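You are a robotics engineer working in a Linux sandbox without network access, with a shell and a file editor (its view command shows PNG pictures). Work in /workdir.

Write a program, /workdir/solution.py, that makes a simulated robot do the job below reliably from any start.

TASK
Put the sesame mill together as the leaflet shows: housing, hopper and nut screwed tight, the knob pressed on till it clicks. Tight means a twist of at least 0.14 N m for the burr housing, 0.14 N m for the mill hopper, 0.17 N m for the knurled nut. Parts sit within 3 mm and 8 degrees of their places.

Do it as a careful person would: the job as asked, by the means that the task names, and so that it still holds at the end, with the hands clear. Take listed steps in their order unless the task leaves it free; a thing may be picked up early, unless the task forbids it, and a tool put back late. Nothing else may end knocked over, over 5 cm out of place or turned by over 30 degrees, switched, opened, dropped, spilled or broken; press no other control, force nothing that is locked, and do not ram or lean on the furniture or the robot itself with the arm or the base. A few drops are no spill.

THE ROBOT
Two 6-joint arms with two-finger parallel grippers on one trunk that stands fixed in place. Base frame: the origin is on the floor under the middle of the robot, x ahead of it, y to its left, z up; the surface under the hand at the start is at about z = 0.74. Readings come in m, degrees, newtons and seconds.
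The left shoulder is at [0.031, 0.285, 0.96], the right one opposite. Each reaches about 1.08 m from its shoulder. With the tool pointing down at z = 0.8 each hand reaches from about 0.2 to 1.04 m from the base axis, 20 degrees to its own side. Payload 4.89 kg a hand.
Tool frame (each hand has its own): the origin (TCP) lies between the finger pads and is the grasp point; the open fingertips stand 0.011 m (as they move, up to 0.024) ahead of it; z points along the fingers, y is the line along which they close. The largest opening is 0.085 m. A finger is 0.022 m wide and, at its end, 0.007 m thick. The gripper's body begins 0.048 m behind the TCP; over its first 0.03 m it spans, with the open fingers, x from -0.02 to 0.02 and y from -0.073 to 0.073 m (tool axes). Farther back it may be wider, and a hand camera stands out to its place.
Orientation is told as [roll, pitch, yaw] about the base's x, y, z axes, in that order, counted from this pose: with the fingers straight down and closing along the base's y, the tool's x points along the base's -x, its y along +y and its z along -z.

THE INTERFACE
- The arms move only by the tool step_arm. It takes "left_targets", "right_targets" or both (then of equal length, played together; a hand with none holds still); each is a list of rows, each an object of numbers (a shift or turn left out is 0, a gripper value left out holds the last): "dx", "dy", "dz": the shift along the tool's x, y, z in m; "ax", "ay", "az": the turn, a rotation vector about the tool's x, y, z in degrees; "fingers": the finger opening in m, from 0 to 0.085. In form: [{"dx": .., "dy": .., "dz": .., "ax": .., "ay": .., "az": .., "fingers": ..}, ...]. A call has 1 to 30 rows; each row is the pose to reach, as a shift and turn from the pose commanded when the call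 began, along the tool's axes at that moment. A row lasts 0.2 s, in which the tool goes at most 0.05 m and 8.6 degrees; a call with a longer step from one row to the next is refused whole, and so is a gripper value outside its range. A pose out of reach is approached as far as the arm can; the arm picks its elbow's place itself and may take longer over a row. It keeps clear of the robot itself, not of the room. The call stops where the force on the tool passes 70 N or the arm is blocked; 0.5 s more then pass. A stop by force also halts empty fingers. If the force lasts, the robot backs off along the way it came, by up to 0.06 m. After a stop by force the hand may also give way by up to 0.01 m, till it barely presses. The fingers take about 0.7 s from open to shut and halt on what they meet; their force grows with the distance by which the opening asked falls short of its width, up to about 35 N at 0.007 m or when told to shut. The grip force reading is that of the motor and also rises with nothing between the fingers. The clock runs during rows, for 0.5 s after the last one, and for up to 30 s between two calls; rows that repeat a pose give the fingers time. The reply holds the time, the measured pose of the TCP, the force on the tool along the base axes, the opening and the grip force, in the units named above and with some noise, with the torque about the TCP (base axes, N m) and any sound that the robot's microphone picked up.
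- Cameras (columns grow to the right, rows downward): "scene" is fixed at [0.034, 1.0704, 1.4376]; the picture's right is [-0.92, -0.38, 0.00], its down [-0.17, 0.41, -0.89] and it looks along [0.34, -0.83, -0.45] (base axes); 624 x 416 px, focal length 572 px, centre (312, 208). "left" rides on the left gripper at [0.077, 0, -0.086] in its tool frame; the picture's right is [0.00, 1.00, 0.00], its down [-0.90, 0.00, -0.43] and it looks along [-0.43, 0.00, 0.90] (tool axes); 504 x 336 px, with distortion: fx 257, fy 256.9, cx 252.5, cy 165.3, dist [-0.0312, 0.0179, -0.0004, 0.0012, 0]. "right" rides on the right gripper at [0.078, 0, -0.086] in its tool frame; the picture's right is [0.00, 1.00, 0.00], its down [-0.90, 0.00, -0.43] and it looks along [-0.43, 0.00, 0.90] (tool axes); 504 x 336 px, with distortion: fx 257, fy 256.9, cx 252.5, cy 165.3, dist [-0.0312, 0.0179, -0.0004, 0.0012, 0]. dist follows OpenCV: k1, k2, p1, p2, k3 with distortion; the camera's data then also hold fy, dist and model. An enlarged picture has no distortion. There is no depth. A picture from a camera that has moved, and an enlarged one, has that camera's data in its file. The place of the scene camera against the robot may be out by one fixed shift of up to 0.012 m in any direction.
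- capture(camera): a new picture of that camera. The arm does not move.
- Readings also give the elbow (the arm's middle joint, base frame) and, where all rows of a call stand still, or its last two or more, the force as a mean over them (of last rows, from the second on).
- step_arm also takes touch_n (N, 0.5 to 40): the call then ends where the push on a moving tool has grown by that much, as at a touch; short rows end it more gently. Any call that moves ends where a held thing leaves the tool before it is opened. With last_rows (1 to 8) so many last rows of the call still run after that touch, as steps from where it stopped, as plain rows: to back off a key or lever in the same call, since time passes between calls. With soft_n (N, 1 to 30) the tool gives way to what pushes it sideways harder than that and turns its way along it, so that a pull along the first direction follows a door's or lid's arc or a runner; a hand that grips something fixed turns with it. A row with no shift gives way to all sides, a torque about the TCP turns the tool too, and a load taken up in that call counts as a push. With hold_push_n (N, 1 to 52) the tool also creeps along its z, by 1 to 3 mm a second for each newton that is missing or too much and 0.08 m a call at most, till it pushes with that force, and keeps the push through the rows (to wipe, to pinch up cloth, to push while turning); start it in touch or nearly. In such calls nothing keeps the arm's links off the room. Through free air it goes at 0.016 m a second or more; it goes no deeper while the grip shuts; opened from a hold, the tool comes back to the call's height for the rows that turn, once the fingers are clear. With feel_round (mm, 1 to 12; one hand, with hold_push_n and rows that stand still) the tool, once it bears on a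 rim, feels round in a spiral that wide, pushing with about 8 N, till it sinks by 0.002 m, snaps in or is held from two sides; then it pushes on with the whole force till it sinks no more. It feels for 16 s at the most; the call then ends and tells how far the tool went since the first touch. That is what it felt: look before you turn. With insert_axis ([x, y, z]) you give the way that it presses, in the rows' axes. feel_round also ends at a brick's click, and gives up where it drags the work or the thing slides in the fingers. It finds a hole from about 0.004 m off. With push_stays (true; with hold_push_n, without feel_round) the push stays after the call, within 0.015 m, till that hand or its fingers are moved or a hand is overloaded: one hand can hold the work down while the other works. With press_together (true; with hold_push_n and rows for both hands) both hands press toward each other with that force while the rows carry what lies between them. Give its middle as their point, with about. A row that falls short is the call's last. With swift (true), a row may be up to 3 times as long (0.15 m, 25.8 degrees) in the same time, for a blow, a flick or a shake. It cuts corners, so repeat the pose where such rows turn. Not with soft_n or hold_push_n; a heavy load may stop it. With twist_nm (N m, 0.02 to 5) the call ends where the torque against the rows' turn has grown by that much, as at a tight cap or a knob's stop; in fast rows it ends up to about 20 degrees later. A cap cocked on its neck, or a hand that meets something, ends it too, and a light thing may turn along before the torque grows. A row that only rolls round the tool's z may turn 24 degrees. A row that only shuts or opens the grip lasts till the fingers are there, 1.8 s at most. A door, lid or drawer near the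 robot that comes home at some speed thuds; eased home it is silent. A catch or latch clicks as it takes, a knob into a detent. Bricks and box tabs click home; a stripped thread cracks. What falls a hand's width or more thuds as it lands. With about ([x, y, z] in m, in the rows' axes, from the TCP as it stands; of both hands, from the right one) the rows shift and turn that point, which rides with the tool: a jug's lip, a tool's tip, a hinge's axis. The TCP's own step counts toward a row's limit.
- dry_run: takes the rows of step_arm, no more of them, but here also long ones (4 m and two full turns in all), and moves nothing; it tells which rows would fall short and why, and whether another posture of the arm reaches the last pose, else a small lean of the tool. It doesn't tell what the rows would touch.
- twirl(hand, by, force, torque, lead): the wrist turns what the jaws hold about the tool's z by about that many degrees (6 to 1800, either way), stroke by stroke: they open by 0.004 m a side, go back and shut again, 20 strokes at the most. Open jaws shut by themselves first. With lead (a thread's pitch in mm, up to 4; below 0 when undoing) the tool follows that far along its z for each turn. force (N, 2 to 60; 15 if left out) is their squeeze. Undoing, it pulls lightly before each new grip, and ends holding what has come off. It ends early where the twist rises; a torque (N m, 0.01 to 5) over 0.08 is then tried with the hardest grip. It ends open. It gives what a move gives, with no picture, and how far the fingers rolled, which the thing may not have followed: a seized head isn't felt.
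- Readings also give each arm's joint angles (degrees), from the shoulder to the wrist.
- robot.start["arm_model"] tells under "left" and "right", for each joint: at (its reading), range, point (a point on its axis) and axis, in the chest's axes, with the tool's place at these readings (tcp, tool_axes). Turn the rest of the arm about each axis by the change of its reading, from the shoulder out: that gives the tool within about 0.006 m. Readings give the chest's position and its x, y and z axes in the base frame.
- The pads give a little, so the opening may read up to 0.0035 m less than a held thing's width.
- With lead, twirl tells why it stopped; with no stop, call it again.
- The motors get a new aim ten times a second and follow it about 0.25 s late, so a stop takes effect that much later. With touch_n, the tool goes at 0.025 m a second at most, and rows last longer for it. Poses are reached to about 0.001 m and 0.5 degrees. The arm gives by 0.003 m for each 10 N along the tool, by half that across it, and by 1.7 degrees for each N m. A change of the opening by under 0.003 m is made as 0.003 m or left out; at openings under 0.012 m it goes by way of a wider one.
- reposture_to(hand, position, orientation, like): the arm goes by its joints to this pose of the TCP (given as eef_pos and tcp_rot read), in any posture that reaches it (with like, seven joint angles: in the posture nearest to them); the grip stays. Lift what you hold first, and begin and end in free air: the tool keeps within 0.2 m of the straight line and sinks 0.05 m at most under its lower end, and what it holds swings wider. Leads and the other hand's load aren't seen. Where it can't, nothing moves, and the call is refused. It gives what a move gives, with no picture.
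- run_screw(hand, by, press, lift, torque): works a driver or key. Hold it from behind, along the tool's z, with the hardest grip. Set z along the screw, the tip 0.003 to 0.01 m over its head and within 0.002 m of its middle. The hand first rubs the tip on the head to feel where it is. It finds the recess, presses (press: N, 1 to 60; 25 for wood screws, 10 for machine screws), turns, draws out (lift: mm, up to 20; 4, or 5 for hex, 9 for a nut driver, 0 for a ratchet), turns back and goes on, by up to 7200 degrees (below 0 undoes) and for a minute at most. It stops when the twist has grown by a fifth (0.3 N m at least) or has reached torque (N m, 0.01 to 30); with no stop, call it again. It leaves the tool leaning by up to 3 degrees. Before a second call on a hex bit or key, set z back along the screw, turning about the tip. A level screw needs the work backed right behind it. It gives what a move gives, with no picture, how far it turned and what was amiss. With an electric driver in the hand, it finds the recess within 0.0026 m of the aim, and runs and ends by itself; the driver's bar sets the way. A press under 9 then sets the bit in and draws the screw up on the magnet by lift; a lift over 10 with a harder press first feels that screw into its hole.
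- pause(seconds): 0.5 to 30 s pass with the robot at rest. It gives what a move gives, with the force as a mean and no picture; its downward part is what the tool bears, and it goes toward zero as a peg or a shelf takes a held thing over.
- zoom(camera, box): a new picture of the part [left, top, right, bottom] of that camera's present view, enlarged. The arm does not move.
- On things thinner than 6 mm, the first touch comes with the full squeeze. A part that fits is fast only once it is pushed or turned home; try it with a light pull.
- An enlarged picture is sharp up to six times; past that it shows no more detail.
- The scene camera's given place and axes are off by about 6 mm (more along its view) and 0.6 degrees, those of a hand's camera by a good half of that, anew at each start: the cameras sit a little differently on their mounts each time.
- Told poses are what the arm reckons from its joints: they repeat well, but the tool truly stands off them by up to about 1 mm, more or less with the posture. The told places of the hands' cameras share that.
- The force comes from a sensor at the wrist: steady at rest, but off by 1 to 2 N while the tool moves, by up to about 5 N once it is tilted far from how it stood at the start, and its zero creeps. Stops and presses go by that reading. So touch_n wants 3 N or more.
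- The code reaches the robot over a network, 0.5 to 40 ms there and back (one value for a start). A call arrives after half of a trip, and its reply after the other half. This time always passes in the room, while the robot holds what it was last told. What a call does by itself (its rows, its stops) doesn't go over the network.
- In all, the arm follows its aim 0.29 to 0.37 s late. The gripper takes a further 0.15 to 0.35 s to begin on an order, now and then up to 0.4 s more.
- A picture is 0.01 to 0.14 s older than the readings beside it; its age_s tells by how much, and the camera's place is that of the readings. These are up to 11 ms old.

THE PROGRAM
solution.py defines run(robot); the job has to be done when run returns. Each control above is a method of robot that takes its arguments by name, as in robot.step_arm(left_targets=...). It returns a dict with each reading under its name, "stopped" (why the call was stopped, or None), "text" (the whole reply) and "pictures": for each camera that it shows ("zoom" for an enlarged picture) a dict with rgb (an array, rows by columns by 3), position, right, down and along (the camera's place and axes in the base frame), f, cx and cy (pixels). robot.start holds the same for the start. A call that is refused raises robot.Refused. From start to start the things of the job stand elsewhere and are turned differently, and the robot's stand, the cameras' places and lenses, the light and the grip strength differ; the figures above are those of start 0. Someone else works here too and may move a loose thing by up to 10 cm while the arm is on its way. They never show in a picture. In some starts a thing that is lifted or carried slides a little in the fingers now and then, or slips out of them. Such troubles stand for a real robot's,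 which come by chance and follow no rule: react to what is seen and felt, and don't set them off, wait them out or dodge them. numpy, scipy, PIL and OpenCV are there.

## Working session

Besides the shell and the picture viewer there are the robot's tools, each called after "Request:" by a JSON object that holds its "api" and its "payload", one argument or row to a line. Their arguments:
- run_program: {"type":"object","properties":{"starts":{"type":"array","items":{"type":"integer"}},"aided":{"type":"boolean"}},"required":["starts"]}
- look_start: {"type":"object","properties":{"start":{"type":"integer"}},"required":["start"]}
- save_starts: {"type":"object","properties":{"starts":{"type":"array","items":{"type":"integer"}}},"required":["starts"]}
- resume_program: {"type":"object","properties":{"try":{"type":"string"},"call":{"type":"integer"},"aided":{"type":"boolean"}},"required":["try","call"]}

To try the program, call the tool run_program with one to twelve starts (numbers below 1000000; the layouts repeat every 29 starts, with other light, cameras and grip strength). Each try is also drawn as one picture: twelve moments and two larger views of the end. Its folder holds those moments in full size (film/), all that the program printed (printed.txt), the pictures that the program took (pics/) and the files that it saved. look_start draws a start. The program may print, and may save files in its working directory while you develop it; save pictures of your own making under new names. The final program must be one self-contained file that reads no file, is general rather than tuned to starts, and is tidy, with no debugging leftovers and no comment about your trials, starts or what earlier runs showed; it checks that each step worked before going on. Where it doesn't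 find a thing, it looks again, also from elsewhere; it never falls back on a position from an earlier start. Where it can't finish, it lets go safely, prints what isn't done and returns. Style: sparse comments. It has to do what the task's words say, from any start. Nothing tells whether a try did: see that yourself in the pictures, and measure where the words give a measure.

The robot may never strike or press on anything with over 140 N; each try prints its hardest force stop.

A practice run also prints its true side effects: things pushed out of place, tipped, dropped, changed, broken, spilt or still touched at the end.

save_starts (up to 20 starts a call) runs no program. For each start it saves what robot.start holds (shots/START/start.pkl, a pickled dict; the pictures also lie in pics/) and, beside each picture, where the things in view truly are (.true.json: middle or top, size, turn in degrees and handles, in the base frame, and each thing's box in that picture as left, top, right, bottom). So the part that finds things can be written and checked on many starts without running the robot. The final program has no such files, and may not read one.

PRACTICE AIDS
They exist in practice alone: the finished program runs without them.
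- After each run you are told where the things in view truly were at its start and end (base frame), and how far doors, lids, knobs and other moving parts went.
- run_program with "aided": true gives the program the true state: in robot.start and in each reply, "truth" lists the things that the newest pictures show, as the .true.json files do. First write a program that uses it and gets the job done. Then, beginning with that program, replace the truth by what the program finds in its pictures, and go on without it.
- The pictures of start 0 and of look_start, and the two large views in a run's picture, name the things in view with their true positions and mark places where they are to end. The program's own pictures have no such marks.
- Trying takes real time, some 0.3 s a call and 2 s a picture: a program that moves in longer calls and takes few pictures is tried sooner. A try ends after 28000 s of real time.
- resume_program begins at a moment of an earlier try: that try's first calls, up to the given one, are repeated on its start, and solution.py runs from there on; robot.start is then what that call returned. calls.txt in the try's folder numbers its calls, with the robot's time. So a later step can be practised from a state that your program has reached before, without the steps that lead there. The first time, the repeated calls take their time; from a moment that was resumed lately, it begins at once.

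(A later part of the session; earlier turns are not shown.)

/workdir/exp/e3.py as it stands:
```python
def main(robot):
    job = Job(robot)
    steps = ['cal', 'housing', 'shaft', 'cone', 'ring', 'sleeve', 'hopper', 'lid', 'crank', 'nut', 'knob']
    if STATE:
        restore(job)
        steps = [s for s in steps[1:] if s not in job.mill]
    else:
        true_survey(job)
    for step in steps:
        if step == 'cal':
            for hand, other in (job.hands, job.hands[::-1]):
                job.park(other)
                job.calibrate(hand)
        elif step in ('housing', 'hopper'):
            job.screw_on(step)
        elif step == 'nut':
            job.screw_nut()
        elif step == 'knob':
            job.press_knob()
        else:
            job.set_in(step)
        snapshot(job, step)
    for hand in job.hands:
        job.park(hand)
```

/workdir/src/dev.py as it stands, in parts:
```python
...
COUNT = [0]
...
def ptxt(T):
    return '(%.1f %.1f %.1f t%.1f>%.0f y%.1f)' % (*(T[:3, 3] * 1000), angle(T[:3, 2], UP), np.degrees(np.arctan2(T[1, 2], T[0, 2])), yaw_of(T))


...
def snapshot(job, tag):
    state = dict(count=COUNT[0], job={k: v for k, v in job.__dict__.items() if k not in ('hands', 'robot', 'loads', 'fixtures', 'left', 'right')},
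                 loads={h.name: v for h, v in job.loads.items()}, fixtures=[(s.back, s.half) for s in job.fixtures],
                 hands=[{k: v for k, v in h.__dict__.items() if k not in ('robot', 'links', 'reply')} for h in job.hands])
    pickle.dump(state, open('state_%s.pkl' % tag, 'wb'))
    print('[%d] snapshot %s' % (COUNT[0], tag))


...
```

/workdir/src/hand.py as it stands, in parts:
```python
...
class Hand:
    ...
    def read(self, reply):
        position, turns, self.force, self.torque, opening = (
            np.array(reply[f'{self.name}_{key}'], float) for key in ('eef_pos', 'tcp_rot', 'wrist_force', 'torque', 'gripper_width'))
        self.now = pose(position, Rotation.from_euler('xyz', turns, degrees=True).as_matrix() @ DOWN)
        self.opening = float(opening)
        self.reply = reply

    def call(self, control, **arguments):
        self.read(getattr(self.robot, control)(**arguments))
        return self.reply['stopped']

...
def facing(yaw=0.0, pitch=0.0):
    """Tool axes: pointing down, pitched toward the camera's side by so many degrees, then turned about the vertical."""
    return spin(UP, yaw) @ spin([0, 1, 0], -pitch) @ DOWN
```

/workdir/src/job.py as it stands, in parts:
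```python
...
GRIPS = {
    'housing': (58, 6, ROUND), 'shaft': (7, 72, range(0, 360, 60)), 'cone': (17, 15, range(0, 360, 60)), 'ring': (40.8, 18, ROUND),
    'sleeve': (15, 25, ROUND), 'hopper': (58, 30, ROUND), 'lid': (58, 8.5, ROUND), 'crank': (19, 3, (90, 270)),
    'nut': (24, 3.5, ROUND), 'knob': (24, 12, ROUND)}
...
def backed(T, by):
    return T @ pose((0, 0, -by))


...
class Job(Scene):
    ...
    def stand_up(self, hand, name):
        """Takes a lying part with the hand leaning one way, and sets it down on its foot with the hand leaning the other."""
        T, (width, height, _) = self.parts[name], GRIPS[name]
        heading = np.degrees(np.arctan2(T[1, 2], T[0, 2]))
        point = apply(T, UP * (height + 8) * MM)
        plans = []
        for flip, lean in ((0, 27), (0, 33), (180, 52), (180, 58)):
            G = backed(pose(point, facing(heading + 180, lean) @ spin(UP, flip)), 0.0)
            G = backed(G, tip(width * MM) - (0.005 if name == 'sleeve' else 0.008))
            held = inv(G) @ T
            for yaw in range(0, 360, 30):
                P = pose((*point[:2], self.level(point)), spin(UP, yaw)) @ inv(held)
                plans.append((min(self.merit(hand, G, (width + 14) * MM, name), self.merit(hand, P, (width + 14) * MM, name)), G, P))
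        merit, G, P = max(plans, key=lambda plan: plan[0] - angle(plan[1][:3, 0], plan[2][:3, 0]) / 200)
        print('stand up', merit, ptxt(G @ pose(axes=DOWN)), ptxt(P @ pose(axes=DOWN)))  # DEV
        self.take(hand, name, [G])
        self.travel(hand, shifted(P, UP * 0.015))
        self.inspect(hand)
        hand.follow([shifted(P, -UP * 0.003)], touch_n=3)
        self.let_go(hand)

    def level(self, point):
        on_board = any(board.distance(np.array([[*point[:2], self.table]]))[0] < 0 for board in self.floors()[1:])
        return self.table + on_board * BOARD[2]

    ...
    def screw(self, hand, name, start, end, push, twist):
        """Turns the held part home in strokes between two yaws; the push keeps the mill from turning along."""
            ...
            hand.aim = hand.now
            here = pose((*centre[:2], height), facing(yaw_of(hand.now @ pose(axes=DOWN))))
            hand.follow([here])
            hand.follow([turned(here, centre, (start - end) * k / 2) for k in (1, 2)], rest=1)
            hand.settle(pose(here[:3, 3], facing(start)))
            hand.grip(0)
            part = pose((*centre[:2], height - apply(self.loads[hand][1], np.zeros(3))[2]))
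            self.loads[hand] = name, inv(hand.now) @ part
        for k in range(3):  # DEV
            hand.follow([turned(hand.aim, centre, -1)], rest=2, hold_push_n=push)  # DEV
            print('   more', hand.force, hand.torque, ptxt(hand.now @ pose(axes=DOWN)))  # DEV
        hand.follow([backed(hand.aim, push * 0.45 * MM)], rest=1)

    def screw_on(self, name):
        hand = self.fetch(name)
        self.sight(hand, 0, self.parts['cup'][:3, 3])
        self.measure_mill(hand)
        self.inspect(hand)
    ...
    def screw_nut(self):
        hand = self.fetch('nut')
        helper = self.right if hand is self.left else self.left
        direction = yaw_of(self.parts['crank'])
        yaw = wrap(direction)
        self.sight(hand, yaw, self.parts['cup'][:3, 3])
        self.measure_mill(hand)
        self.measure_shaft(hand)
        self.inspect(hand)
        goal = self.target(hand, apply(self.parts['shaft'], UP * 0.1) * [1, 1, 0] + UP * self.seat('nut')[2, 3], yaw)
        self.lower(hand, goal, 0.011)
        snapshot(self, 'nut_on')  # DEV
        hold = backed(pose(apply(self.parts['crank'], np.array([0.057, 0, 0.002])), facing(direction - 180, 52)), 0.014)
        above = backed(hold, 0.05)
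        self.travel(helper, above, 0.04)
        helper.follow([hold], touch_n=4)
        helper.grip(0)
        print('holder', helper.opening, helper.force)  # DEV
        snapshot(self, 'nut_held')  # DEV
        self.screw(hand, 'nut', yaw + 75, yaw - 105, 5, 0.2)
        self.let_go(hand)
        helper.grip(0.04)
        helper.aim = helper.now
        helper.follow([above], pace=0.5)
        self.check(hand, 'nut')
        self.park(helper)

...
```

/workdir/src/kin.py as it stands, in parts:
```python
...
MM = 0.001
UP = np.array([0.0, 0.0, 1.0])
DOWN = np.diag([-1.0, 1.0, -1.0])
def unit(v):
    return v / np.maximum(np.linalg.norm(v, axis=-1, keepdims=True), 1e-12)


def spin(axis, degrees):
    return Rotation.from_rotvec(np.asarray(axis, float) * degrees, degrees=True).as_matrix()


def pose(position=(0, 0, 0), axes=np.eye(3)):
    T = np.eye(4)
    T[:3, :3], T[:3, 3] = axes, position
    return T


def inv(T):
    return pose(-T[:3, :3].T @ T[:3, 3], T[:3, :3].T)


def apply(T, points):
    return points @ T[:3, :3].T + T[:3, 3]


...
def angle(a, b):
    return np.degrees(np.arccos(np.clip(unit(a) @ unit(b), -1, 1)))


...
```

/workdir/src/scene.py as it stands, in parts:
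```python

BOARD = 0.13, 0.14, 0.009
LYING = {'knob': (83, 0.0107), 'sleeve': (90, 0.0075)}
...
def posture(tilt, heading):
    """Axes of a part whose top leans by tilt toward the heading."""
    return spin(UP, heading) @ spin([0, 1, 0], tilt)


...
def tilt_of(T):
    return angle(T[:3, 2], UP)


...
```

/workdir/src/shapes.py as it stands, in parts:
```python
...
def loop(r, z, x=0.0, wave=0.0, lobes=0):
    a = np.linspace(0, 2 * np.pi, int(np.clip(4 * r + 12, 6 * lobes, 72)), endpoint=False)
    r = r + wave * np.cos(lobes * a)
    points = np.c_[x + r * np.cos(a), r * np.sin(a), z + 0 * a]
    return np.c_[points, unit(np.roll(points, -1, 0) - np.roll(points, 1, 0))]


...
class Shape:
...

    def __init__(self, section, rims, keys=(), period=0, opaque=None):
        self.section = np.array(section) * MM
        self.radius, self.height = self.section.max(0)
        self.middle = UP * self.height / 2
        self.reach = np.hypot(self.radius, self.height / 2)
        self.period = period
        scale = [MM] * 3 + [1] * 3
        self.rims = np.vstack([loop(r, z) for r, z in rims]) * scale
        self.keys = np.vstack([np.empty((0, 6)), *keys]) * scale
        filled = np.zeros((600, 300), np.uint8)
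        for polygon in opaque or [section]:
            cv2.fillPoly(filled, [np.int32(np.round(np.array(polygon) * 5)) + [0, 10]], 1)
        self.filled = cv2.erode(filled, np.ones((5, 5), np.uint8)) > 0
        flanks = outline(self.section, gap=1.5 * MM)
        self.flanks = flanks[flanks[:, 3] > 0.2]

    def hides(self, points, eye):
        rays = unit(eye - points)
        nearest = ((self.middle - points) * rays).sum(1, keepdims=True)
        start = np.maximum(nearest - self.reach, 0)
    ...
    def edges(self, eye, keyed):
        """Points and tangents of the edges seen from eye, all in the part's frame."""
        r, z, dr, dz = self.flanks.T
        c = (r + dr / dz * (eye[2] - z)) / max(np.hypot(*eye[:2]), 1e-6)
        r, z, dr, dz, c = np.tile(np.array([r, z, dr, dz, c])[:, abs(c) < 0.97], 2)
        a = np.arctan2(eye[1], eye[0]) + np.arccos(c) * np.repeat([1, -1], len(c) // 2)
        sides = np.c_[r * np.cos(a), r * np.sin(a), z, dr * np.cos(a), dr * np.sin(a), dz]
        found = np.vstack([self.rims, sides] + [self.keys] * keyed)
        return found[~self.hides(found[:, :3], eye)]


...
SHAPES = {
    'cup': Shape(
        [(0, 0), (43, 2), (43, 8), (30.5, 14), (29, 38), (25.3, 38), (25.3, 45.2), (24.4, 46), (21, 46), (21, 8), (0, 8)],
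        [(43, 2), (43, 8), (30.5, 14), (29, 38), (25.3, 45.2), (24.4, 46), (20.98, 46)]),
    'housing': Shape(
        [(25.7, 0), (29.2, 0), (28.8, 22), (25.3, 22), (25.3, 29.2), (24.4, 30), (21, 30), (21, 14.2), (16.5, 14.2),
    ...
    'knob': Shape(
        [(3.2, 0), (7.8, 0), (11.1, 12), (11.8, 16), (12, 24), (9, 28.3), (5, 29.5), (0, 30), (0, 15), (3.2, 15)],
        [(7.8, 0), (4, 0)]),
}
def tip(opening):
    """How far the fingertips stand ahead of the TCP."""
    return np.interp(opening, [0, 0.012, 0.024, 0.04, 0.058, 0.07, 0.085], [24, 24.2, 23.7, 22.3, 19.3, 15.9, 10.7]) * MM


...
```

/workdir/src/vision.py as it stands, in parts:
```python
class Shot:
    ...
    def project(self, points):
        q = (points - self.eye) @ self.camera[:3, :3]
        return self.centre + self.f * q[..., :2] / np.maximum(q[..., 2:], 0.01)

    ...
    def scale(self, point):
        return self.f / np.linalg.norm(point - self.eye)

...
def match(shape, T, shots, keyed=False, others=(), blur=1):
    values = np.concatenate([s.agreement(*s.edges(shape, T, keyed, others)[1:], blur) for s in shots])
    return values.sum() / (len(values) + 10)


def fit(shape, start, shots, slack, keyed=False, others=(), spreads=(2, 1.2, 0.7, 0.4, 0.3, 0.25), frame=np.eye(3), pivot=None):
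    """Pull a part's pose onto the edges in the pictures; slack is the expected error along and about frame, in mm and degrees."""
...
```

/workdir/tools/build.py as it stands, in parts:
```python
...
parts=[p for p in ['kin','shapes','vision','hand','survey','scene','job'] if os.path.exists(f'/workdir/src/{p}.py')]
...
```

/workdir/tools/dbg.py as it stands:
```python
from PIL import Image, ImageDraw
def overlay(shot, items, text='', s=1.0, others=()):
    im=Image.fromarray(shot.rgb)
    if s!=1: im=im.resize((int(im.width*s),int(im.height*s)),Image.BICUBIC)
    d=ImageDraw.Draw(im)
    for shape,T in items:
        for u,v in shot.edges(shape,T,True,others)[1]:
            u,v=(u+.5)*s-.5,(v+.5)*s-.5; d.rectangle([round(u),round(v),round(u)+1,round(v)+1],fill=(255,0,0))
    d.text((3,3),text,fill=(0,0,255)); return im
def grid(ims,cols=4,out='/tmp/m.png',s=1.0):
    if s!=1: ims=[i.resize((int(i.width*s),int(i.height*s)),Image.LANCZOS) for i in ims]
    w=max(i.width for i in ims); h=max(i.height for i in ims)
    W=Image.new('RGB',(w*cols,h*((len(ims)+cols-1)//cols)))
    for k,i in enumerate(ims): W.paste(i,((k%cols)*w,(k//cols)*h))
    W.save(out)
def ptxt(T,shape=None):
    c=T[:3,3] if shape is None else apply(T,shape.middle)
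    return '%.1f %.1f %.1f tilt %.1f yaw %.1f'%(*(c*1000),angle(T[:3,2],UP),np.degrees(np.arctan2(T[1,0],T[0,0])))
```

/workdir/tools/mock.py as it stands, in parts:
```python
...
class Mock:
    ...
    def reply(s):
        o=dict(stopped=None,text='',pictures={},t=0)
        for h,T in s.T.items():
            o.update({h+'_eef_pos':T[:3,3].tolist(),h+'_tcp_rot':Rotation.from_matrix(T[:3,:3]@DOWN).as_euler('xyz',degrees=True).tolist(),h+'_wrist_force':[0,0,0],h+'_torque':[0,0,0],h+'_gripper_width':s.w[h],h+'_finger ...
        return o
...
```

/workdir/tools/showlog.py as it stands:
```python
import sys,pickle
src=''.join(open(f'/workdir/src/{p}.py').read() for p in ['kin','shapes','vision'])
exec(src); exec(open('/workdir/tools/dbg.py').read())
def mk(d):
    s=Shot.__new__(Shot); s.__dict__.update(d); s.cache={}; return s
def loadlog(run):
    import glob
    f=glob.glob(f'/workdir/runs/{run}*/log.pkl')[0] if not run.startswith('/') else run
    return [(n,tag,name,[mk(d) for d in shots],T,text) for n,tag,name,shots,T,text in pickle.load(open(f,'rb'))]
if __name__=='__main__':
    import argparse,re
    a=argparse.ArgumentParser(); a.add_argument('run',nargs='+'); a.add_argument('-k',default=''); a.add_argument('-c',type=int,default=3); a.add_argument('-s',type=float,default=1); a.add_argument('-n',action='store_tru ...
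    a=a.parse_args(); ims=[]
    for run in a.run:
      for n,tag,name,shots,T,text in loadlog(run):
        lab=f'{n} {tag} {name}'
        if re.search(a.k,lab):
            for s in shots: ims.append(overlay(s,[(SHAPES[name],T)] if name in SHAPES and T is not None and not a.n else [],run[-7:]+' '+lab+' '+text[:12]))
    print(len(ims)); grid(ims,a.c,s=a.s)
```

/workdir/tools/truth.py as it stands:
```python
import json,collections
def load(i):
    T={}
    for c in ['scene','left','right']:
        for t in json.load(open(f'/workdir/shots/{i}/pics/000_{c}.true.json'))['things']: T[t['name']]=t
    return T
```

```bash
cd /workdir; python - <<'E'
s=open('src/scene.py').read()
s=s.replace("BOARD = 0.13, 0.14, 0.009","BOARD = 0.14, 0.13, 0.009")
open('src/scene.py','w').write(s)
s=open('src/job.py').read()
a=s.index("        T, (width, height, _) = self.parts[name], GRIPS[name]")
b=s.index("        print('stand up'")
s=s[:a]+"""        T, width, shape = self.parts[name], GRIPS[name][0] * MM, SHAPES[name]
        T = self.parts[name] = pose(T[:3, 3], posture(tilt_of(T), np.degrees(np.arctan2(T[1, 2], T[0, 2]))))
        spot = apply(T, shape.middle)
        plans = []
        for slant, flip in ((58, 180), (54, 180), (50, 180), (25, 0), (30, 0), (35, 0)):
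            reach = 0.011 * np.sin(np.radians(slant)) + shape.height * 0.5 - 0.009
            grasps = [T @ backed(pose((depth * MM, 0, reach), facing(0, slant) @ spin(UP, flip)), tip(width)) for depth in range(5, -5, -1)]
            G = max(grasps, key=lambda G: self.merit(hand, G, width + 0.01, name))
            ease = self.merit(hand, G, width + 0.01, name)
            for yaw in range(0, 360, 30):
                P = pose((*spot[:2], self.level(spot)), spin(UP, yaw)) @ inv(T) @ G
                plans.append((min(ease, self.merit(hand, P, width + 0.012, name)) - angle(G[:3, 0], P[:3, 0]) / 200, G, P))
        merit, G, P = max(plans, key=lambda plan: plan[0])
"""+s[b:]
open('src/job.py','w').write(s)
E
python tools/build.py --exp exp/e3.py; time python tools/mock.py 18 | cut -c1-170 | grep  -e knob -e stand -e Trace -e Error
```

```text
[256] locate knob (667.1 -193.9 751.3 t82.9>-54 y-58.8) match 0.78 free (667.1 -193.9 751.3 t82.9>-54 y-58.8)
stand up 17.497894671380852 (682.2 -214.7 777.9 t28.9>-54 y126.0) (687.4 -185.9 769.2 t54.0>60 y60.0)
[259] gripped knob 0.024 merit 18.9 (682.2 -214.7 777.9 t28.9>-54 y126.0)
[262] held knob (675.6 -206.5 755.5 t0.2>38 y-120.0) match 0.68 (9.7 0.0 -35.7 t54.0>180 y180.0) -> (9.3 -0.1 -36.1 t53.8>-180 y-179.9)
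[269] locate knob (681.7 -203.1 755.4 t46.5>-160 y-164.3) match 0.51 free (681.7 -203.1 755.4 t46.5>-160 y-164.3)
[272] gripped knob 0.0 merit 19.7 (657.3 -211.8 780.0 t46.5>-160 y15.7)
[276] held knob (646.4 -14.7 910.9 t0.0>-2 y-180.0) match 0.00 (-0.0 0.0 -35.7 t0.0>178 y-180.0) -> (-0.0 -0.0 -35.7 t0.0>171 y-180.0)
[278] lowered knob left -2.0 [0. 0. 0.]
[278] snapshot knob_on
[285] held knob (589.6 -13.8 879.9 t0.0>-21 y-180.0) match 0.00 (-0.0 -0.0 -35.7 t0.0>171 y-180.0) -> (-0.0 -0.0 -35.7 t0.0>170 y-180.0)
[288] check knob (589.6 -13.8 879.9 t0.0>-14 y-180.0) match 0.00 up 0.0
[288] snapshot knob
real	0m21.439s
user	0m21.234s
sys	0m0.133s
```

Request:
{"api": "run_program", "payload": {
  "starts": [18],
  "aided": true
}}

```text
start 18: the program ran to its end; ended at 1105 s after 663 calls; force stops 0; side effects: none; picture: runs/013_start18/film.png
truly, at the start (base frame, m): mill cup middle [0.623, -0.077, 0.763], turned 54.0 degrees; mill shaft middle [0.64, 0.159, 0.803], turned -94.0 degrees; cone burr middle [0.607, 0.293, 0.762], turned -23.0 degrees; ring burr middle [0.748, 0.255, 0.752], turned 77.0 degrees; spacer sleeve middle [0.501, 0.447, 0.762], turned -14.0 degrees; hopper lid middle [0.498, -0.432, 0.757], turned 4.0 degrees; mill crank middle [0.664, -0.311, 0.768], turned -94.0 degrees; burr housing middle [0.462, 0.237, 0.764], turned 163.0 degrees; mill hopper middle [0.68, -0.442, 0.774], turned 82.0 degrees; knurled nut middle [0.571, -0.325, 0.757], turned -170.0 degrees; crank knob middle [0.676, -0.206, 0.752], turned -54.0 degrees; crank board middle [0.571, -0.343, 0.749], turned -94.0 degrees; burr board middle [0.556, 0.246, 0.752], turned -94.0 degrees; mill leaflet middle [0.855, -0.01, 0.873], turned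 -91.0 degrees
truly, at the end (base frame, m): mill cup middle [0.625, -0.077, 0.763], turned 58.0 degrees; mill shaft middle [0.625, -0.077, 0.833], turned -46.0 degrees; cone burr middle [0.625, -0.078, 0.806], turned 14.0 degrees; ring burr middle [0.625, -0.077, 0.804], turned -10.0 degrees; spacer sleeve middle [0.625, -0.077, 0.841], turned 38.0 degrees; hopper lid middle [0.625, -0.078, 0.852], turned 3.0 degrees; mill crank middle [0.616, 0.125, 0.758], turned -75.0 degrees; burr housing middle [0.625, -0.077, 0.793], turned -10.0 degrees; mill hopper middle [0.625, -0.077, 0.825], turned -94.0 degrees; knurled nut middle [0.625, -0.077, 0.884], turned -3.0 degrees; crank knob middle [0.623, 0.005, 0.752], turned -29.0 degrees; crank board middle [0.571, -0.343, 0.749], turned -94.0 degrees
 -77.8 898.5 t0.2>-12 y168.2)
   more [-1.1 -0.1  3.9] [-0.07 -0.02 -0.01] (625.6 -77.7 898.5 t0.2>14 y167.3)
   more [-0.6  0.1  3.9] [-0.05 -0.06 -0.01] (625.4 -77.7 898.5 t0.2>-14 y166.2)
[614] check nut (625.0 -77.7 876.6 t0.2>67 y-3.4) match 0.66 up -0.0
[615] snapshot nut
[620] locate knob (690.3 -207.1 750.7 t82.0>179 y144.5) match 0.84 free (690.3 -207.1 750.7 t82.0>179 y144.5)
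stand up 17.51226967427953 (664.9 -206.5 777.7 t28.0>179 y-1.4) (687.0 -186.7 769.0 t54.0>60 y60.0)
[624] gripped knob 0.0237 merit 19.9 (665.1 -206.5 777.8 t27.9>179 y-1.6)
[627] held knob (675.5 -206.9 754.8 t0.5>-95 y-120.1) match 0.71 (9.6 -0.1 -35.7 t54.1>-180 y-179.7) -> (9.9 0.1 -35.5 t54.5>-180 y-179.6)
[628] STOP stopped in row 1 (right hand): the force on the tool changed by as much as was asked; the commanded pose now lies on the row's line, as far along as the tool got
[634] locate knob (687.6 -213.4 745.8 t42.3>154 y150.4) match 0.59 free (687.6 -213.4 745.8 t42.3>154 y150.4)
[643] gripped knob 0.0252 merit 9.3 (665.3 -202.8 772.4 t42.6>154 y8.7)
[646] pin crank (625.3 -78.7 864.1 t0.0>-164 y94.8) 
[647] held knob (676.5 -10.5 909.2 t0.6>19 y150.1) match 0.35 (0.2 0.2 -36.3 t0.4>-72 y150.4) -> (-0.9 -0.3 -36.7 t0.8>-2 y150.4)
[652] lowered knob left -2.7 [ 0.1 -0.3  1.2]
[652] snapshot knob_on
[653] press 8 left -14.9 [-0.9 -0.1  0.7] (620.5 -10.9 889.4 t1.1>180 y-0.2) ['chest position: [0.0, 0.0001, 0.9599]', 'chest axes: [[1.0, 0.0, 0.0], [0.0, 1.0, 0.0], [0.0, 0.0, 1.0]]']
[654] press 14 left -41.4 [-0.9  0.   0.7] (620.7 -10.9 862.9 t1.1>180 y-0.2) ['chest position: [0.0, 0.0001, 0.9599]', 'chest axes: [[1.0, 0.0, 0.0], [0.0, 1.0, 0.0], [0.0, 0.0, 1.0]]']
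[655] press 20 left -65.5 [-2.1  0.5  8.4] (621.5 -11.0 838.8 t1.3>157 y-0.3) ['chest position: [-0.0002, 0.0001, 0.9599]', 'chest axes: [[1.0, 0.0, 0.0002], [0.0, 1.0, 0.0], [-0.0002, 0.0, 1.0]]']
[656] press 26 left -66.6 [-3.9 -0.3 24.5] (622.3 -10.8 837.7 t2.3>136 y-0.5) ['chest position: [-0.0005, 0.0001, 0.9599]', 'chest axes: [[1.0, 0.0, 0.0006], [0.0, 1.0, 0.0], [-0.0006, 0.0, 1.0]]']
[657] press 32 left -67.1 [-4.3 -0.4 32.8] (622.8 -10.6 837.2 t2.8>132 y-0.5) ['chest position: [-0.0007, -0.0002, 0.9598]', 'chest axes: [[1.0, 0.0, 0.0008], [0.0, 1.0, 0.0], [-0.0008, 0.0, 1.0]]']
[659] held knob (621.3 -10.7 801.4 t0.9>108 y150.1) match 0.34 (-0.9 -0.3 -36.7 t0.8>-2 y150.4) -> (-1.5 0.1 -37.2 t1.0>17 y150.4)
[662] check knob (621.2 -10.8 800.9 t0.9>101 y150.1) match 0.03 up -0.5
[662] snapshot knob
```

```bash
cd /workdir; grep -v snapshot runs/013_start18/printed.txt | sed 's/stopped in row \([0-9]*\) (\(.\)[a-z]* hand): \(.\{25\}\).*/row \1 \2 \3/' | cut -c1-150 | head -112
```

```text
calibrate left 7 [ -3.06   1.55  -5.26   5.46   2.13  -1.51 622.95 -77.56 786.28] 0.211
calibrate right 7 [ -0.57   1.91  -1.16   6.18  -4.35  -0.62 623.06 -77.53 786.13] 0.187
[37] locate housing (462.6 236.2 748.9 t0.0>174 y-16.6) match 0.74 free (462.6 236.2 748.9 t0.1>169 y0.0)
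[46] gripped housing 0.0581 merit 20.2 (462.1 236.5 773.7 t0.1>-47 y-1.6)
[49] mill cup (622.9 -77.6 740.3 t0.0>27 y-0.0) match 0.59
[50] held housing (681.1 -76.9 803.9 t0.4>-131 y-15.1) match 0.66 (0.5 -0.3 -24.8 t0.1>136 y-15.0) -> (0.4 -0.3 -24.8 t0.2>130 y-15.1)
[55] STOP row 2 l the force on the tool cha
[55] lowered housing left 4.6 [-0.6  0.5  1.2]
[57] stroke 110 foot 3.5 [-7.8  3.4 17.3] [-0.01  0.11  0.05] 0.0581
[67] stroke 329 foot 1.6 [-2.5  5.3 17.5] [0.01 0.08 0.02] 0.0581
[77] STOP row 28 l the torque grew by the am
[77] stroke 532 foot -0.4 [-0.2  0.5  1.6] [-0.05 -0.04 -0.09] 0.0577
   more [-4.3  3.4 19.3] [0.03 0.15 0.23] (624.2 -79.5 802.2 t0.4>-138 y-93.4)
   more [-4.1  3.2 19.2] [0.02 0.16 0.24] (624.3 -79.6 802.2 t0.4>-139 y-94.3)
   more [-3.9  3.  17.5] [0.01 0.12 0.22] (624.4 -79.6 802.2 t0.4>-140 y-95.4)
[84] check housing (624.4 -78.3 778.7 t0.4>-119 y154.4) match 0.72 up 0.5
[88] locate shaft (640.1 159.1 749.7 t0.0>-59 y28.9) match 0.72 free (640.1 159.2 749.6 t0.1>-39 y-0.0)
[96] gripped shaft 0.007 merit 20.2 (640.0 159.3 845.6 t0.5>21 y-1.0)
[99] mill housing (624.7 -78.6 778.1 t0.0>-39 y147.1) match 0.79
[100] held shaft (682.4 -76.9 825.4 t0.3>-142 y29.8) match 0.50 (0.9 0.2 -95.9 t0.5>-158 y29.9) -> (0.9 -0.1 -96.2 t0.5>-168 y29.7)
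[105] STOP row 3 l the force on the tool cha
[105] lowered shaft left -0.0 [-0.3  0.3  1.2]
[108] check shaft (624.6 -78.8 779.4 t0.1>-9 y29.7) match 0.54 up 0.1
[112] locate cone (606.9 292.8 749.3 t0.0>-2 y-22.4) match 0.51 free (606.3 293.0 749.4 t1.5>-34 y-0.0)
[119] gripped cone 0.0181 merit 20.2 (607.0 292.6 788.8 t0.4>-172 y7.7)
[122] mill housing (624.6 -78.6 778.3 t0.0>-156 y169.8) match 0.71
[123] shaft tip (624.3 -78.9 779.3 t0.0>104 y27.2) match 0.56
[124] held cone (682.0 -78.8 903.4 t2.3>-7 y-30.1) match 0.43 (-0.4 0.2 -39.5 t0.4>-0 y-30.1) -> (0.1 0.1 -41.2 t2.8>-8 y-30.1)
[129] lowered cone left 5.8 [-0.1  0.4  0.4]
[132] check cone (624.5 -78.8 793.0 t0.1>74 y-32.9) match 0.45 up -0.2
[136] locate ring (748.6 254.9 740.3 t0.0>-140 y77.2) match 0.81 free (749.1 255.1 740.2 t1.2>-160 y-0.1)
[145] gripped ring 0.0407 merit 20.2 (749.4 254.3 780.2 t0.3>-133 y2.0)
[148] mill housing (624.9 -78.6 778.1 t0.0>121 y169.9) match 0.79
[149] held ring (629.4 -136.7 902.9 t0.7>147 y-9.9) match 0.59 (-0.9 0.5 -39.9 t0.3>45 y75.2) -> (0.2 -0.1 -40.6 t0.7>-131 y75.6)
[154] lowered ring left 8.2 [-0.5  0.3  0.6]
[157] check ring (624.7 -78.5 792.6 t0.4>-137 y-9.8) match 0.67 up 0.2
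[161] locate sleeve (501.0 446.8 739.9 t0.0>-96 y0.0) match 0.75 free (501.0 446.9 739.9 t0.2>-134 y0.0)
[170] gripped sleeve 0.0148 merit 20.2 (500.6 447.4 789.6 t0.3>-71 y0.1)
[173] mill housing (624.5 -78.7 778.5 t0.0>-174 y169.7) match 0.72
[174] shaft tip (624.6 -78.9 779.4 t0.0>124 y26.0) match 0.61
[175] held sleeve (682.9 -79.7 900.5 t0.6>-100 y0.1) match 0.62 (0.4 -0.8 -49.7 t0.3>109 y-0.1) -> (1.5 -0.1 -50.8 t0.4>-130 y-0.1)
[180] lowered sleeve left -1.4 [0.4 0.5 2.2]
[183] check sleeve (624.4 -78.9 818.0 t0.3>10 y-0.1) match 0.67 up -1.2
[188] locate hopper (679.8 -442.0 749.5 t0.0>-3 y0.0) match 0.72 free (679.7 -441.9 749.5 t0.3>-26 y-0.0)
[195] gripped hopper 0.0581 merit 20.2 (679.9 -442.0 798.9 t0.2>-153 y0.1)
[198] mill housing (624.6 -78.8 778.7 t0.0>172 y149.0) match 0.73
[199] held hopper (681.3 -79.1 905.2 t0.4>51 y0.0) match 0.69 (-0.3 -0.1 -49.4 t0.2>26 y-0.1) -> (-0.4 -0.2 -49.6 t0.6>41 y-0.1)
[204] STOP row 4 r the force on the tool cha
[204] lowered hopper left 5.4 [-0.1  1.1  1.3]
[206] stroke 110 foot 4.0 [-2.3  1.  18.3] [-0.01  0.17  0.01] 0.0581
[216] stroke 329 foot 2.0 [-2.   0.6 16.5] [-0.05  0.16  0.03] 0.0581
[226] STOP row 27 r the torque grew by the am
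[226] stroke 531 foot 0.4 [0.4 1.3 1.1] [ 0.03 -0.01 -0.07] 0.0581
   more [-3.9 -1.1 18.2] [-0.15  0.14  0.22] (625.2 -78.3 850.1 t0.6>70 y-91.6)
   more [-4.3 -1.3 18.2] [-0.09  0.09  0.21] (625.3 -78.2 850.1 t0.6>69 y-92.7)
   more [-3.9 -1.7 18.2] [-0.04  0.15  0.24] (625.4 -78.2 850.1 t0.6>68 y-93.8)
[233] check hopper (625.0 -78.1 801.2 t0.2>-39 y155.6) match 0.69 up 1.0
[237] locate lid (498.1 -432.2 749.5 t0.0>-162 y0.0) match 0.81 free (498.1 -432.2 749.5 t0.4>-133 y149.9)
[246] gripped lid 0.0577 merit 20.2 (498.5 -432.1 777.8 t0.2>90 y0.3)
[249] mill hopper (625.4 -78.1 800.8 t0.1>39 y155.6) match 0.75
[250] shaft tip (625.6 -77.6 779.4 t0.0>98 y27.0) match 0.58
[251] held lid (681.8 -77.5 903.3 t0.4>53 y-0.1) match 0.79 (-0.4 -0.0 -28.3 t0.2>-90 y-0.3) -> (-0.1 0.0 -28.4 t0.2>9 y-0.3)
[256] STOP row 3 r the force on the tool cha
[256] lowered lid left 0.7 [-0.7  0.2  1.4]
[259] check lid (625.8 -78.2 843.9 t0.4>56 y-0.4) match 0.86 up 0.8
[263] locate crank (666.1 -279.5 759.2 t0.0>124 y-93.9) match 0.71 free (666.1 -279.6 759.2 t0.5>126 y0.0)
[272] gripped crank 0.0189 merit 19.3 (666.2 -279.5 786.4 t0.1>41 y86.1)
[276] mill lid (625.5 -78.3 843.7 t0.0>68 y-0.4) match 0.59
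[277] shaft tip (627.2 -74.2 779.3 t0.0>-168 y34.4) match 0.24
[278] held crank (622.9 -136.0 904.5 t0.5>58 y86.2) match 0.59 (0.0 0.1 -27.2 t0.1>135 y-180.0) -> (0.6 0.1 -27.4 t0.3>157 y179.1)
[283] STOP row 1 r the force on the tool cha
[283] lowered crank left 21.9 [0.  1.  1.3]
[286] check crank (625.7 -78.3 865.3 t0.1>-52 y94.4) match 0.15 up 1.1
[290] locate nut (570.4 -325.0 750.2 t0.0>155 y-0.0) match 0.79 free (570.8 -325.2 750.0 t1.8>150 y-0.0)
[299] gripped nut 0.0237 merit 20.2 (570.4 -324.9 777.2 t0.2>-27 y-0.2)
[302] mill lid (625.0 -78.6 843.9 t0.0>-90 y-0.4) match 0.80
[303] shaft tip (624.7 -77.6 779.3 t0.0>26 y30.8) match 0.48
[304] held nut (622.0 -20.0 903.4 t1.7>-88 y94.3) match 0.66 (0.1 -0.1 -27.0 t0.2>153 y0.2) -> (1.5 0.0 -28.3 t1.6>173 y0.2)
[309] STOP row 2 r the force on the tool cha
[309] lowered nut left 4.7 [0.1 1.1 1.3]
holder 0.0 [-1.8  0.6  2.5]
[314] stroke 106 foot 4.4 [0.6 0.7 4.3] [-0.15 -0.14  0.02] 0.0237
[324] stroke 285 foot 3.9 [-0.5 -0.8  5.8] [-0.22 -0.15 -0.04] 0.0237
[334] stroke 465 foot 3.2 [ 0.4 -0.6  5.4] [-0.04 -0.04 -0.01] 0.0237
[344] stroke 645 foot 2.7 [ 0.1 -0.5  4.5] [-0.29  0.01  0.03] 0.0237
[354] stroke 824 foot 2.3 [ 1.  -0.1  4. ] [-0.13  0.05  0.01] 0.0237
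[364] stroke 1004 foot 1.9 [-0.4 -0.9  6.4] [-0.06 -0.11  0.01] 0.0237
[374] stroke 1184 foot 1.4 [-0.1 -0.1  5.8] [-0.12 -0.07  0.01] 0.0237
[384] stroke 1364 foot 1.0 [ 0.4 -0.7  4.7] [-0.07 -0.07  0.02] 0.0237
[394] stroke 1543 foot 0.5 [-0.8  1.   4.8] [-0.14  0.    0.03] 0.0237
[404] stroke 1723 foot -0.1 [-0.5 -1.   3.8] [-0.05 -0.13  0.01] 0.0237
[414] stroke 1904 foot -0.3 [-0.7 -0.6  3.9] [-0.04  0.03  0.03] 0.0237
[423] stroke 2084 foot -0.8 [-0.3 -0.3  4.4] [-0.13 -0.11  0.01] 0.0237
[433] stroke 2263 foot -1.1 [-0.4 -0.1  5.5] [-0.18 -0.04  0.02] 0.0237
[443] stroke 2443 foot -1.3 [-1.2 -0.1  4.6] [-0.09  0.02  0.  ] 0.0237
[453] stroke 2623 foot -1.7 [ 0.3 -1.4  4.4] [-0.1  -0.17  0.02] 0.0237
[463] stroke 2803 foot -1.9 [-1.2 -0.3  4.6] [-0.05 -0.04  0.02] 0.0237
[473] stroke 2982 foot -1.8 [-0.2  1.2  6.2] [ 0.05 -0.01  0.02] 0.0237
[480] stroke 3163 foot -1.8 [ 1.  -1.4  4.7] [-0.09 -0.12  0.02] 0.0237
[490] stroke 3343 foot -1.8 [ 0.5 -1.6  4.4] [-0.13 -0.17  0.02] 0.0237
[500] stroke 3523 foot -2.2 [ 0.2 -0.1  6. ] [-0.06 -0.09  0.02] 0.0237
[510] stroke 3703 foot -2.3 [-0.4 -1.2  6.5] [-0.04 -0.14  0.02] 0.0237
[517] stroke 3883 foot -2.4 [-0.1  0.4  4.7] [-0.01  0.04  0.03] 0.0237
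[527] stroke 4062 foot -2.6 [ 0.4 -1.1  4.5] [-0.03 -0.13  0.01] 0.0237
[537] stroke 4243 foot -2.7 [-0.8 -0.5  5.1] [-0.01 -0.01  0.02] 0.0237
[547] stroke 4422 foot -2.8 [-1.4  0.3  5.3] [-0.08 -0.02  0.03] 0.0237
[557] stroke 4602 foot -2.7 [ 0.  -0.3  5. ] [-0.05 -0.13  0.02] 0.0237
[567] stroke 4782 foot -2.7 [-1.3 -0.4  4.5] [-0.03 -0.1   0.02] 0.0237
[577] stroke 4962 foot -2.9 [ 0.5 -0.7  5.2] [-0.09 -0.03  0.01] 0.0237
[587] stroke 5141 foot -3.1 [1.  1.1 4.6] [ 0.2  -0.21  0.01] 0.0237
[597] stroke 5321 foot -3.1 [-1.3  0.   4.2] [-0.01 -0.03  0.01] 0.0237
   more [-1.1 -0.4  6. ] [-0.05  0.03 -0.01] (625.3 -77.8 898.5 t0.2>-12 y168.2)
```

View /workdir/runs/013_start18/film.png

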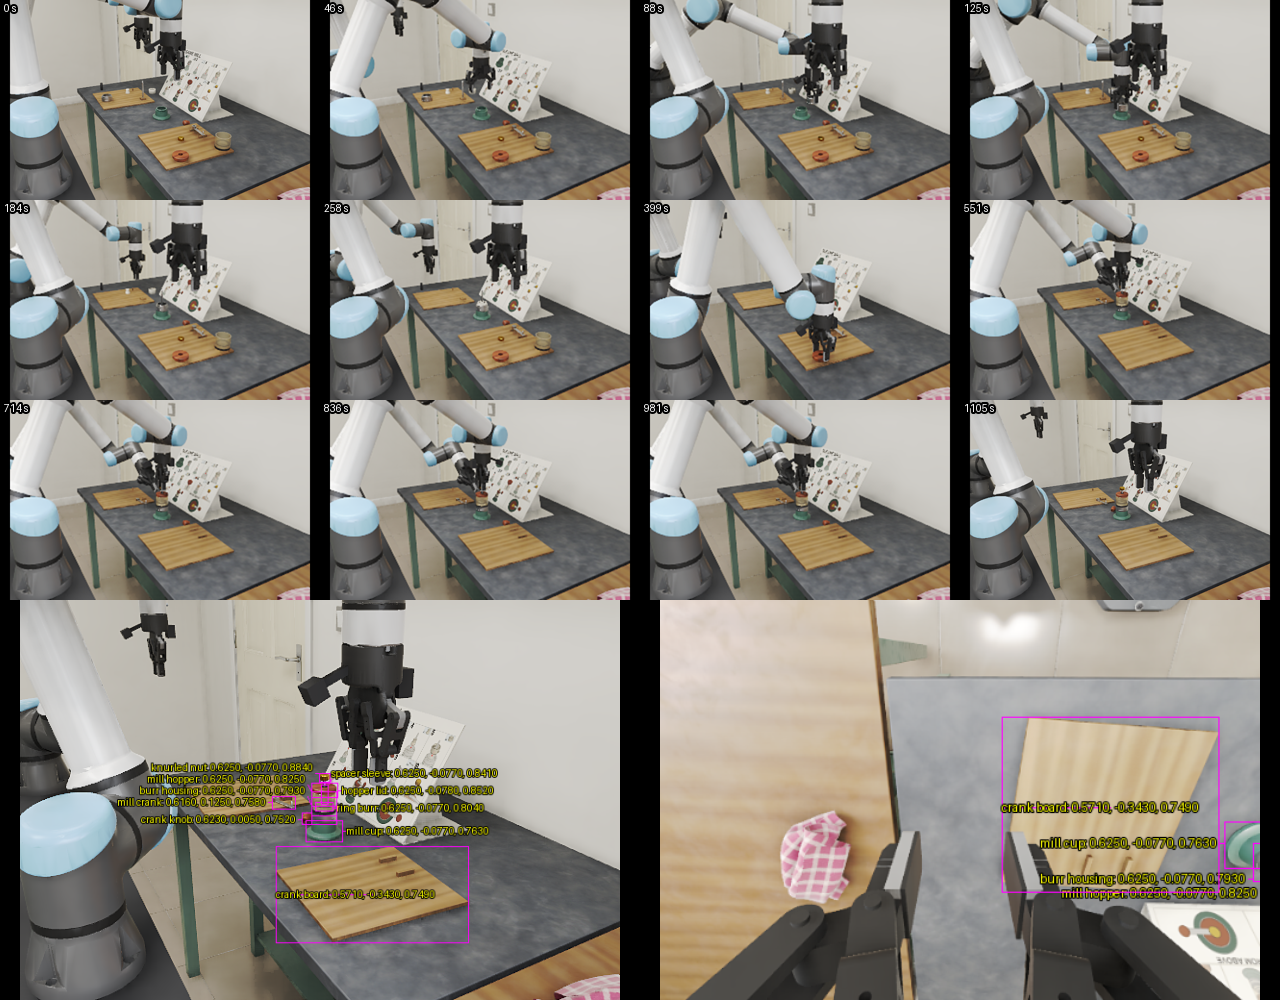

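```bash
cd /workdir; python tools/showlog.py 013 -k '^(123|124|174|250|277|278|303|304|627|634) ' -c 4 -s 0.75
```

```text
11
```

View /tmp/m.png

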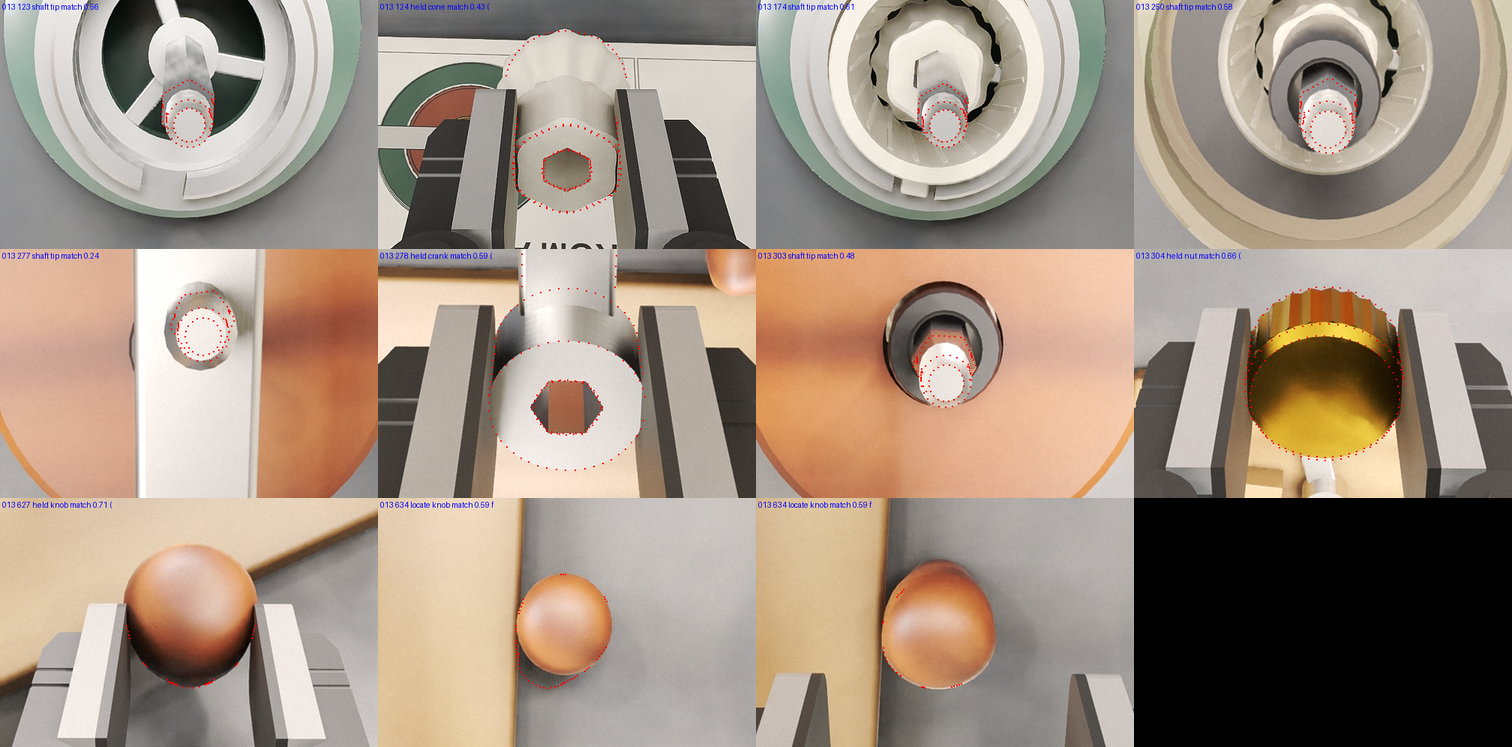

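```bash
cd /workdir
python - <<'E'
s=open('src/shapes.py').read()
s=s.replace("""        self.flanks = flanks[flanks[:, 3] > 0.2]
""","""        self.flanks = flanks[flanks[:, 3] > 0.2]
        self.bends = np.vstack([np.empty((0, 10))] + [
            np.c_[loop(*here) * scale, np.tile(np.r_[np.subtract(here, before), np.subtract(after, here)], (len(loop(*here)), 1))]
            for before, here, after in zip(section, section[1:], section[2:]) if here[1] >= rounded and after[1] > here[1]])
""")
s=s.replace("period=0, opaque=None):","period=0, opaque=None, rounded=np.inf):")
s=s.replace("""        found = np.vstack([self.rims, sides] + [self.keys] * keyed)
""","""        ray = eye - self.bends[:, :3]
        out = (ray[:, :2] * unit(self.bends[:, :2])).sum(1, keepdims=True)
        grazed = (out * self.bends[:, 7::2] - ray[:, 2:] * self.bends[:, 6::2]).prod(1) < 0
        found = np.vstack([self.rims, sides, self.bends[grazed, :6]] + [self.keys] * keyed)
""")
s=s.replace("""[(3.2, 0), (7.8, 0), (11.1, 12), (11.8, 16), (12, 24), (9, 28.3), (5, 29.5), (0, 30), (0, 15), (3.2, 15)],
        [(7.8, 0), (4, 0)]),""","""[(3.2, 0), (7.8, 0), (11.1, 12), (11.8, 16), (12, 24), (9, 28.3), (5, 29.5), (0, 30), (0, 15), (3.2, 15)],
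        [(7.8, 0), (4, 0)], rounded=5),""")
open('src/shapes.py','w').write(s)
E
cat > /tmp/k.py <<'E'
exec(open('/workdir/tools/showlog.py').read().split("if __name__")[0])
L=loadlog('013')
S=SHAPES['knob']; ims=[]
for n,tag,name,shots,T,text in L:
    if name=='knob' and n in(620,627,634):
        if n==634: T=pose([0.6755,-0.2069,0.740])
        T=fit(S,T,shots,[2,2,2,2,2,2]); print(n,ptxt(T),match(S,T,shots))
        for s in shots:
            c=s.project(apply(T,S.middle)); r=s.scale(apply(T,S.middle))*0.019; k=240/r
            im=overlay(s,[(S,T)],'',k); ims.append(im.crop((c[0]*k-240,c[1]*k-240,c[0]*k+240,c[1]*k+240)))
grid(ims,3)
E
python /tmp/k.py
```

```text
620 690.4 -207.1 750.7 tilt 83.2 yaw 140.3 0.8465463207189575
627 675.6 -206.8 755.2 tilt 0.7 yaw -120.1 0.7670605380040295
634 674.8 -208.1 741.0 tilt 1.9 yaw -0.0 0.8453521675645751
```

View /tmp/m.png

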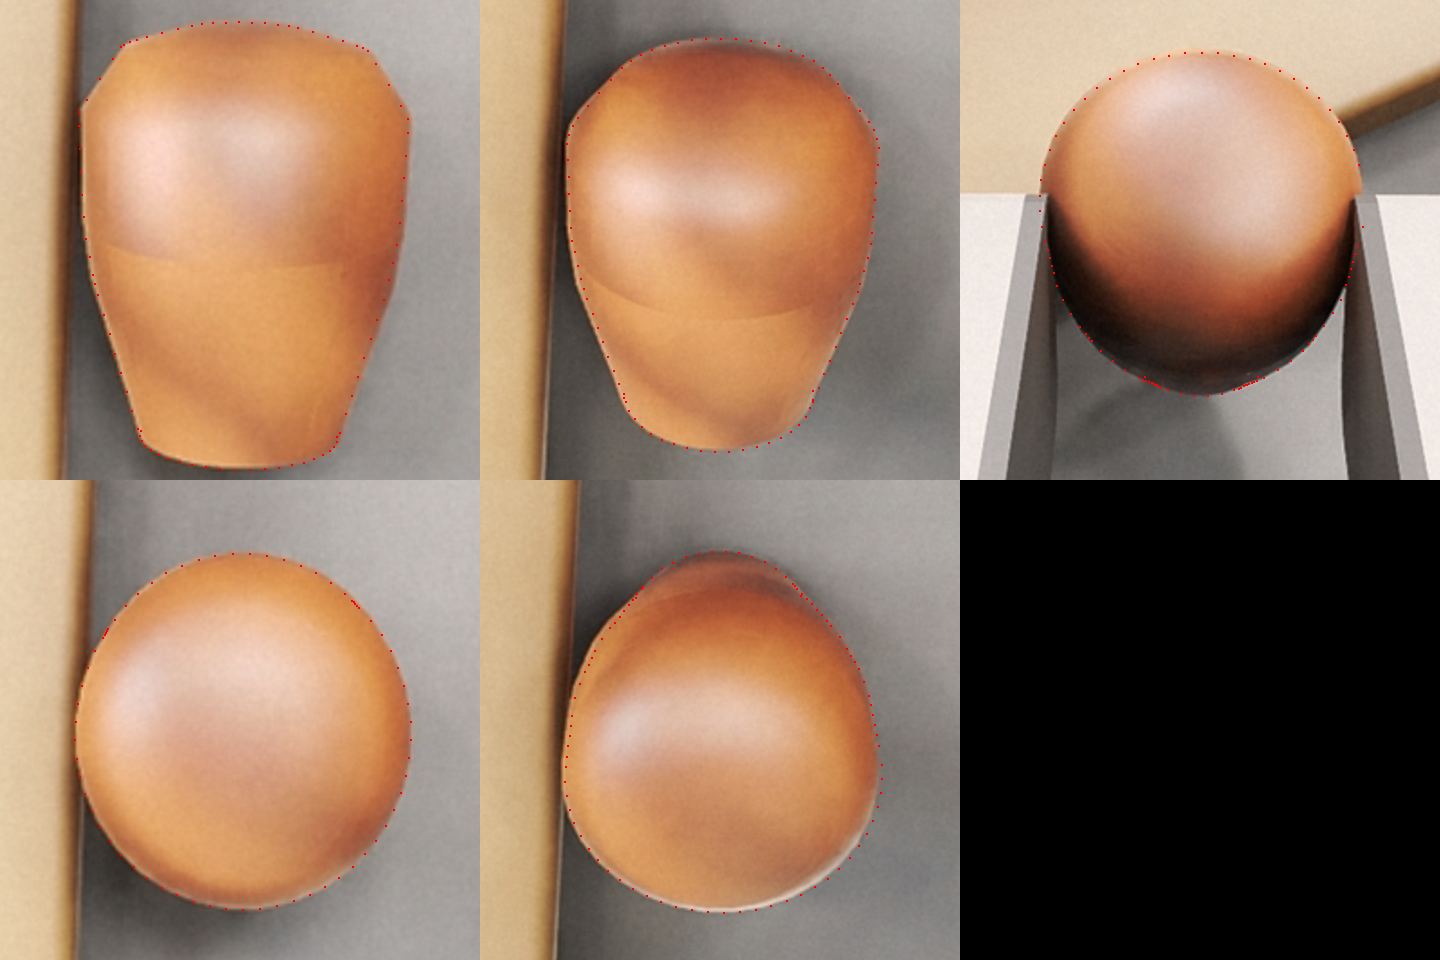

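```bash
cd /workdir; python - <<'E'
s=open('src/job.py').read()
s=s.replace("'crank': (19, 3, (90, 270))","'crank': (19, 3, (90,))")
s=s.replace("""        self.screw(hand, 'nut', yaw + 75, yaw - 105, 5, 0.2)
""","""        for k in range(3):
            hand.call('twirl', hand=hand.name, by=900, force=15, torque=0.25, lead=1)
            print('[%d] twirl' % COUNT[0], ptxt(hand.now @ pose(axes=DOWN)), hand.force, hand.torque, hand.opening, hand.reply['text'].split('chest axes')[1].split('\\n')[1:])  # DEV
            if hand.reply['stopped'] or 'twist' in hand.reply['text']:
                break
        hand.aim = hand.now
        snapshot(self, 'nut_tight')  # DEV
""")
open('src/job.py','w').write(s)
E
python - <<'E'
exec(open('/workdir/src/kin.py').read())
print(spin(UP,0)@DOWN@[1,0,0])
E
grep snapshot runs/013_start18/printed.txt | tr '\n' ' '; python tools/build.py --exp exp/e3.py --state runs/013_start18/state_lid.pkl
```

```text
[-1.  0.  0.]
[32] snapshot cal [55] snapshot housing_on [84] snapshot housing [108] snapshot shaft [132] snapshot cone [157] snapshot ring [183] snapshot sleeve [204] snapshot hopper_on [233] snapshot hopper [259] snapshot lid [286] snapshot crank [309] snapshot nut_on [312] snapshot nut_held [615] snapshot nut [652] snapshot knob_on [662] snapshot knob 
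```

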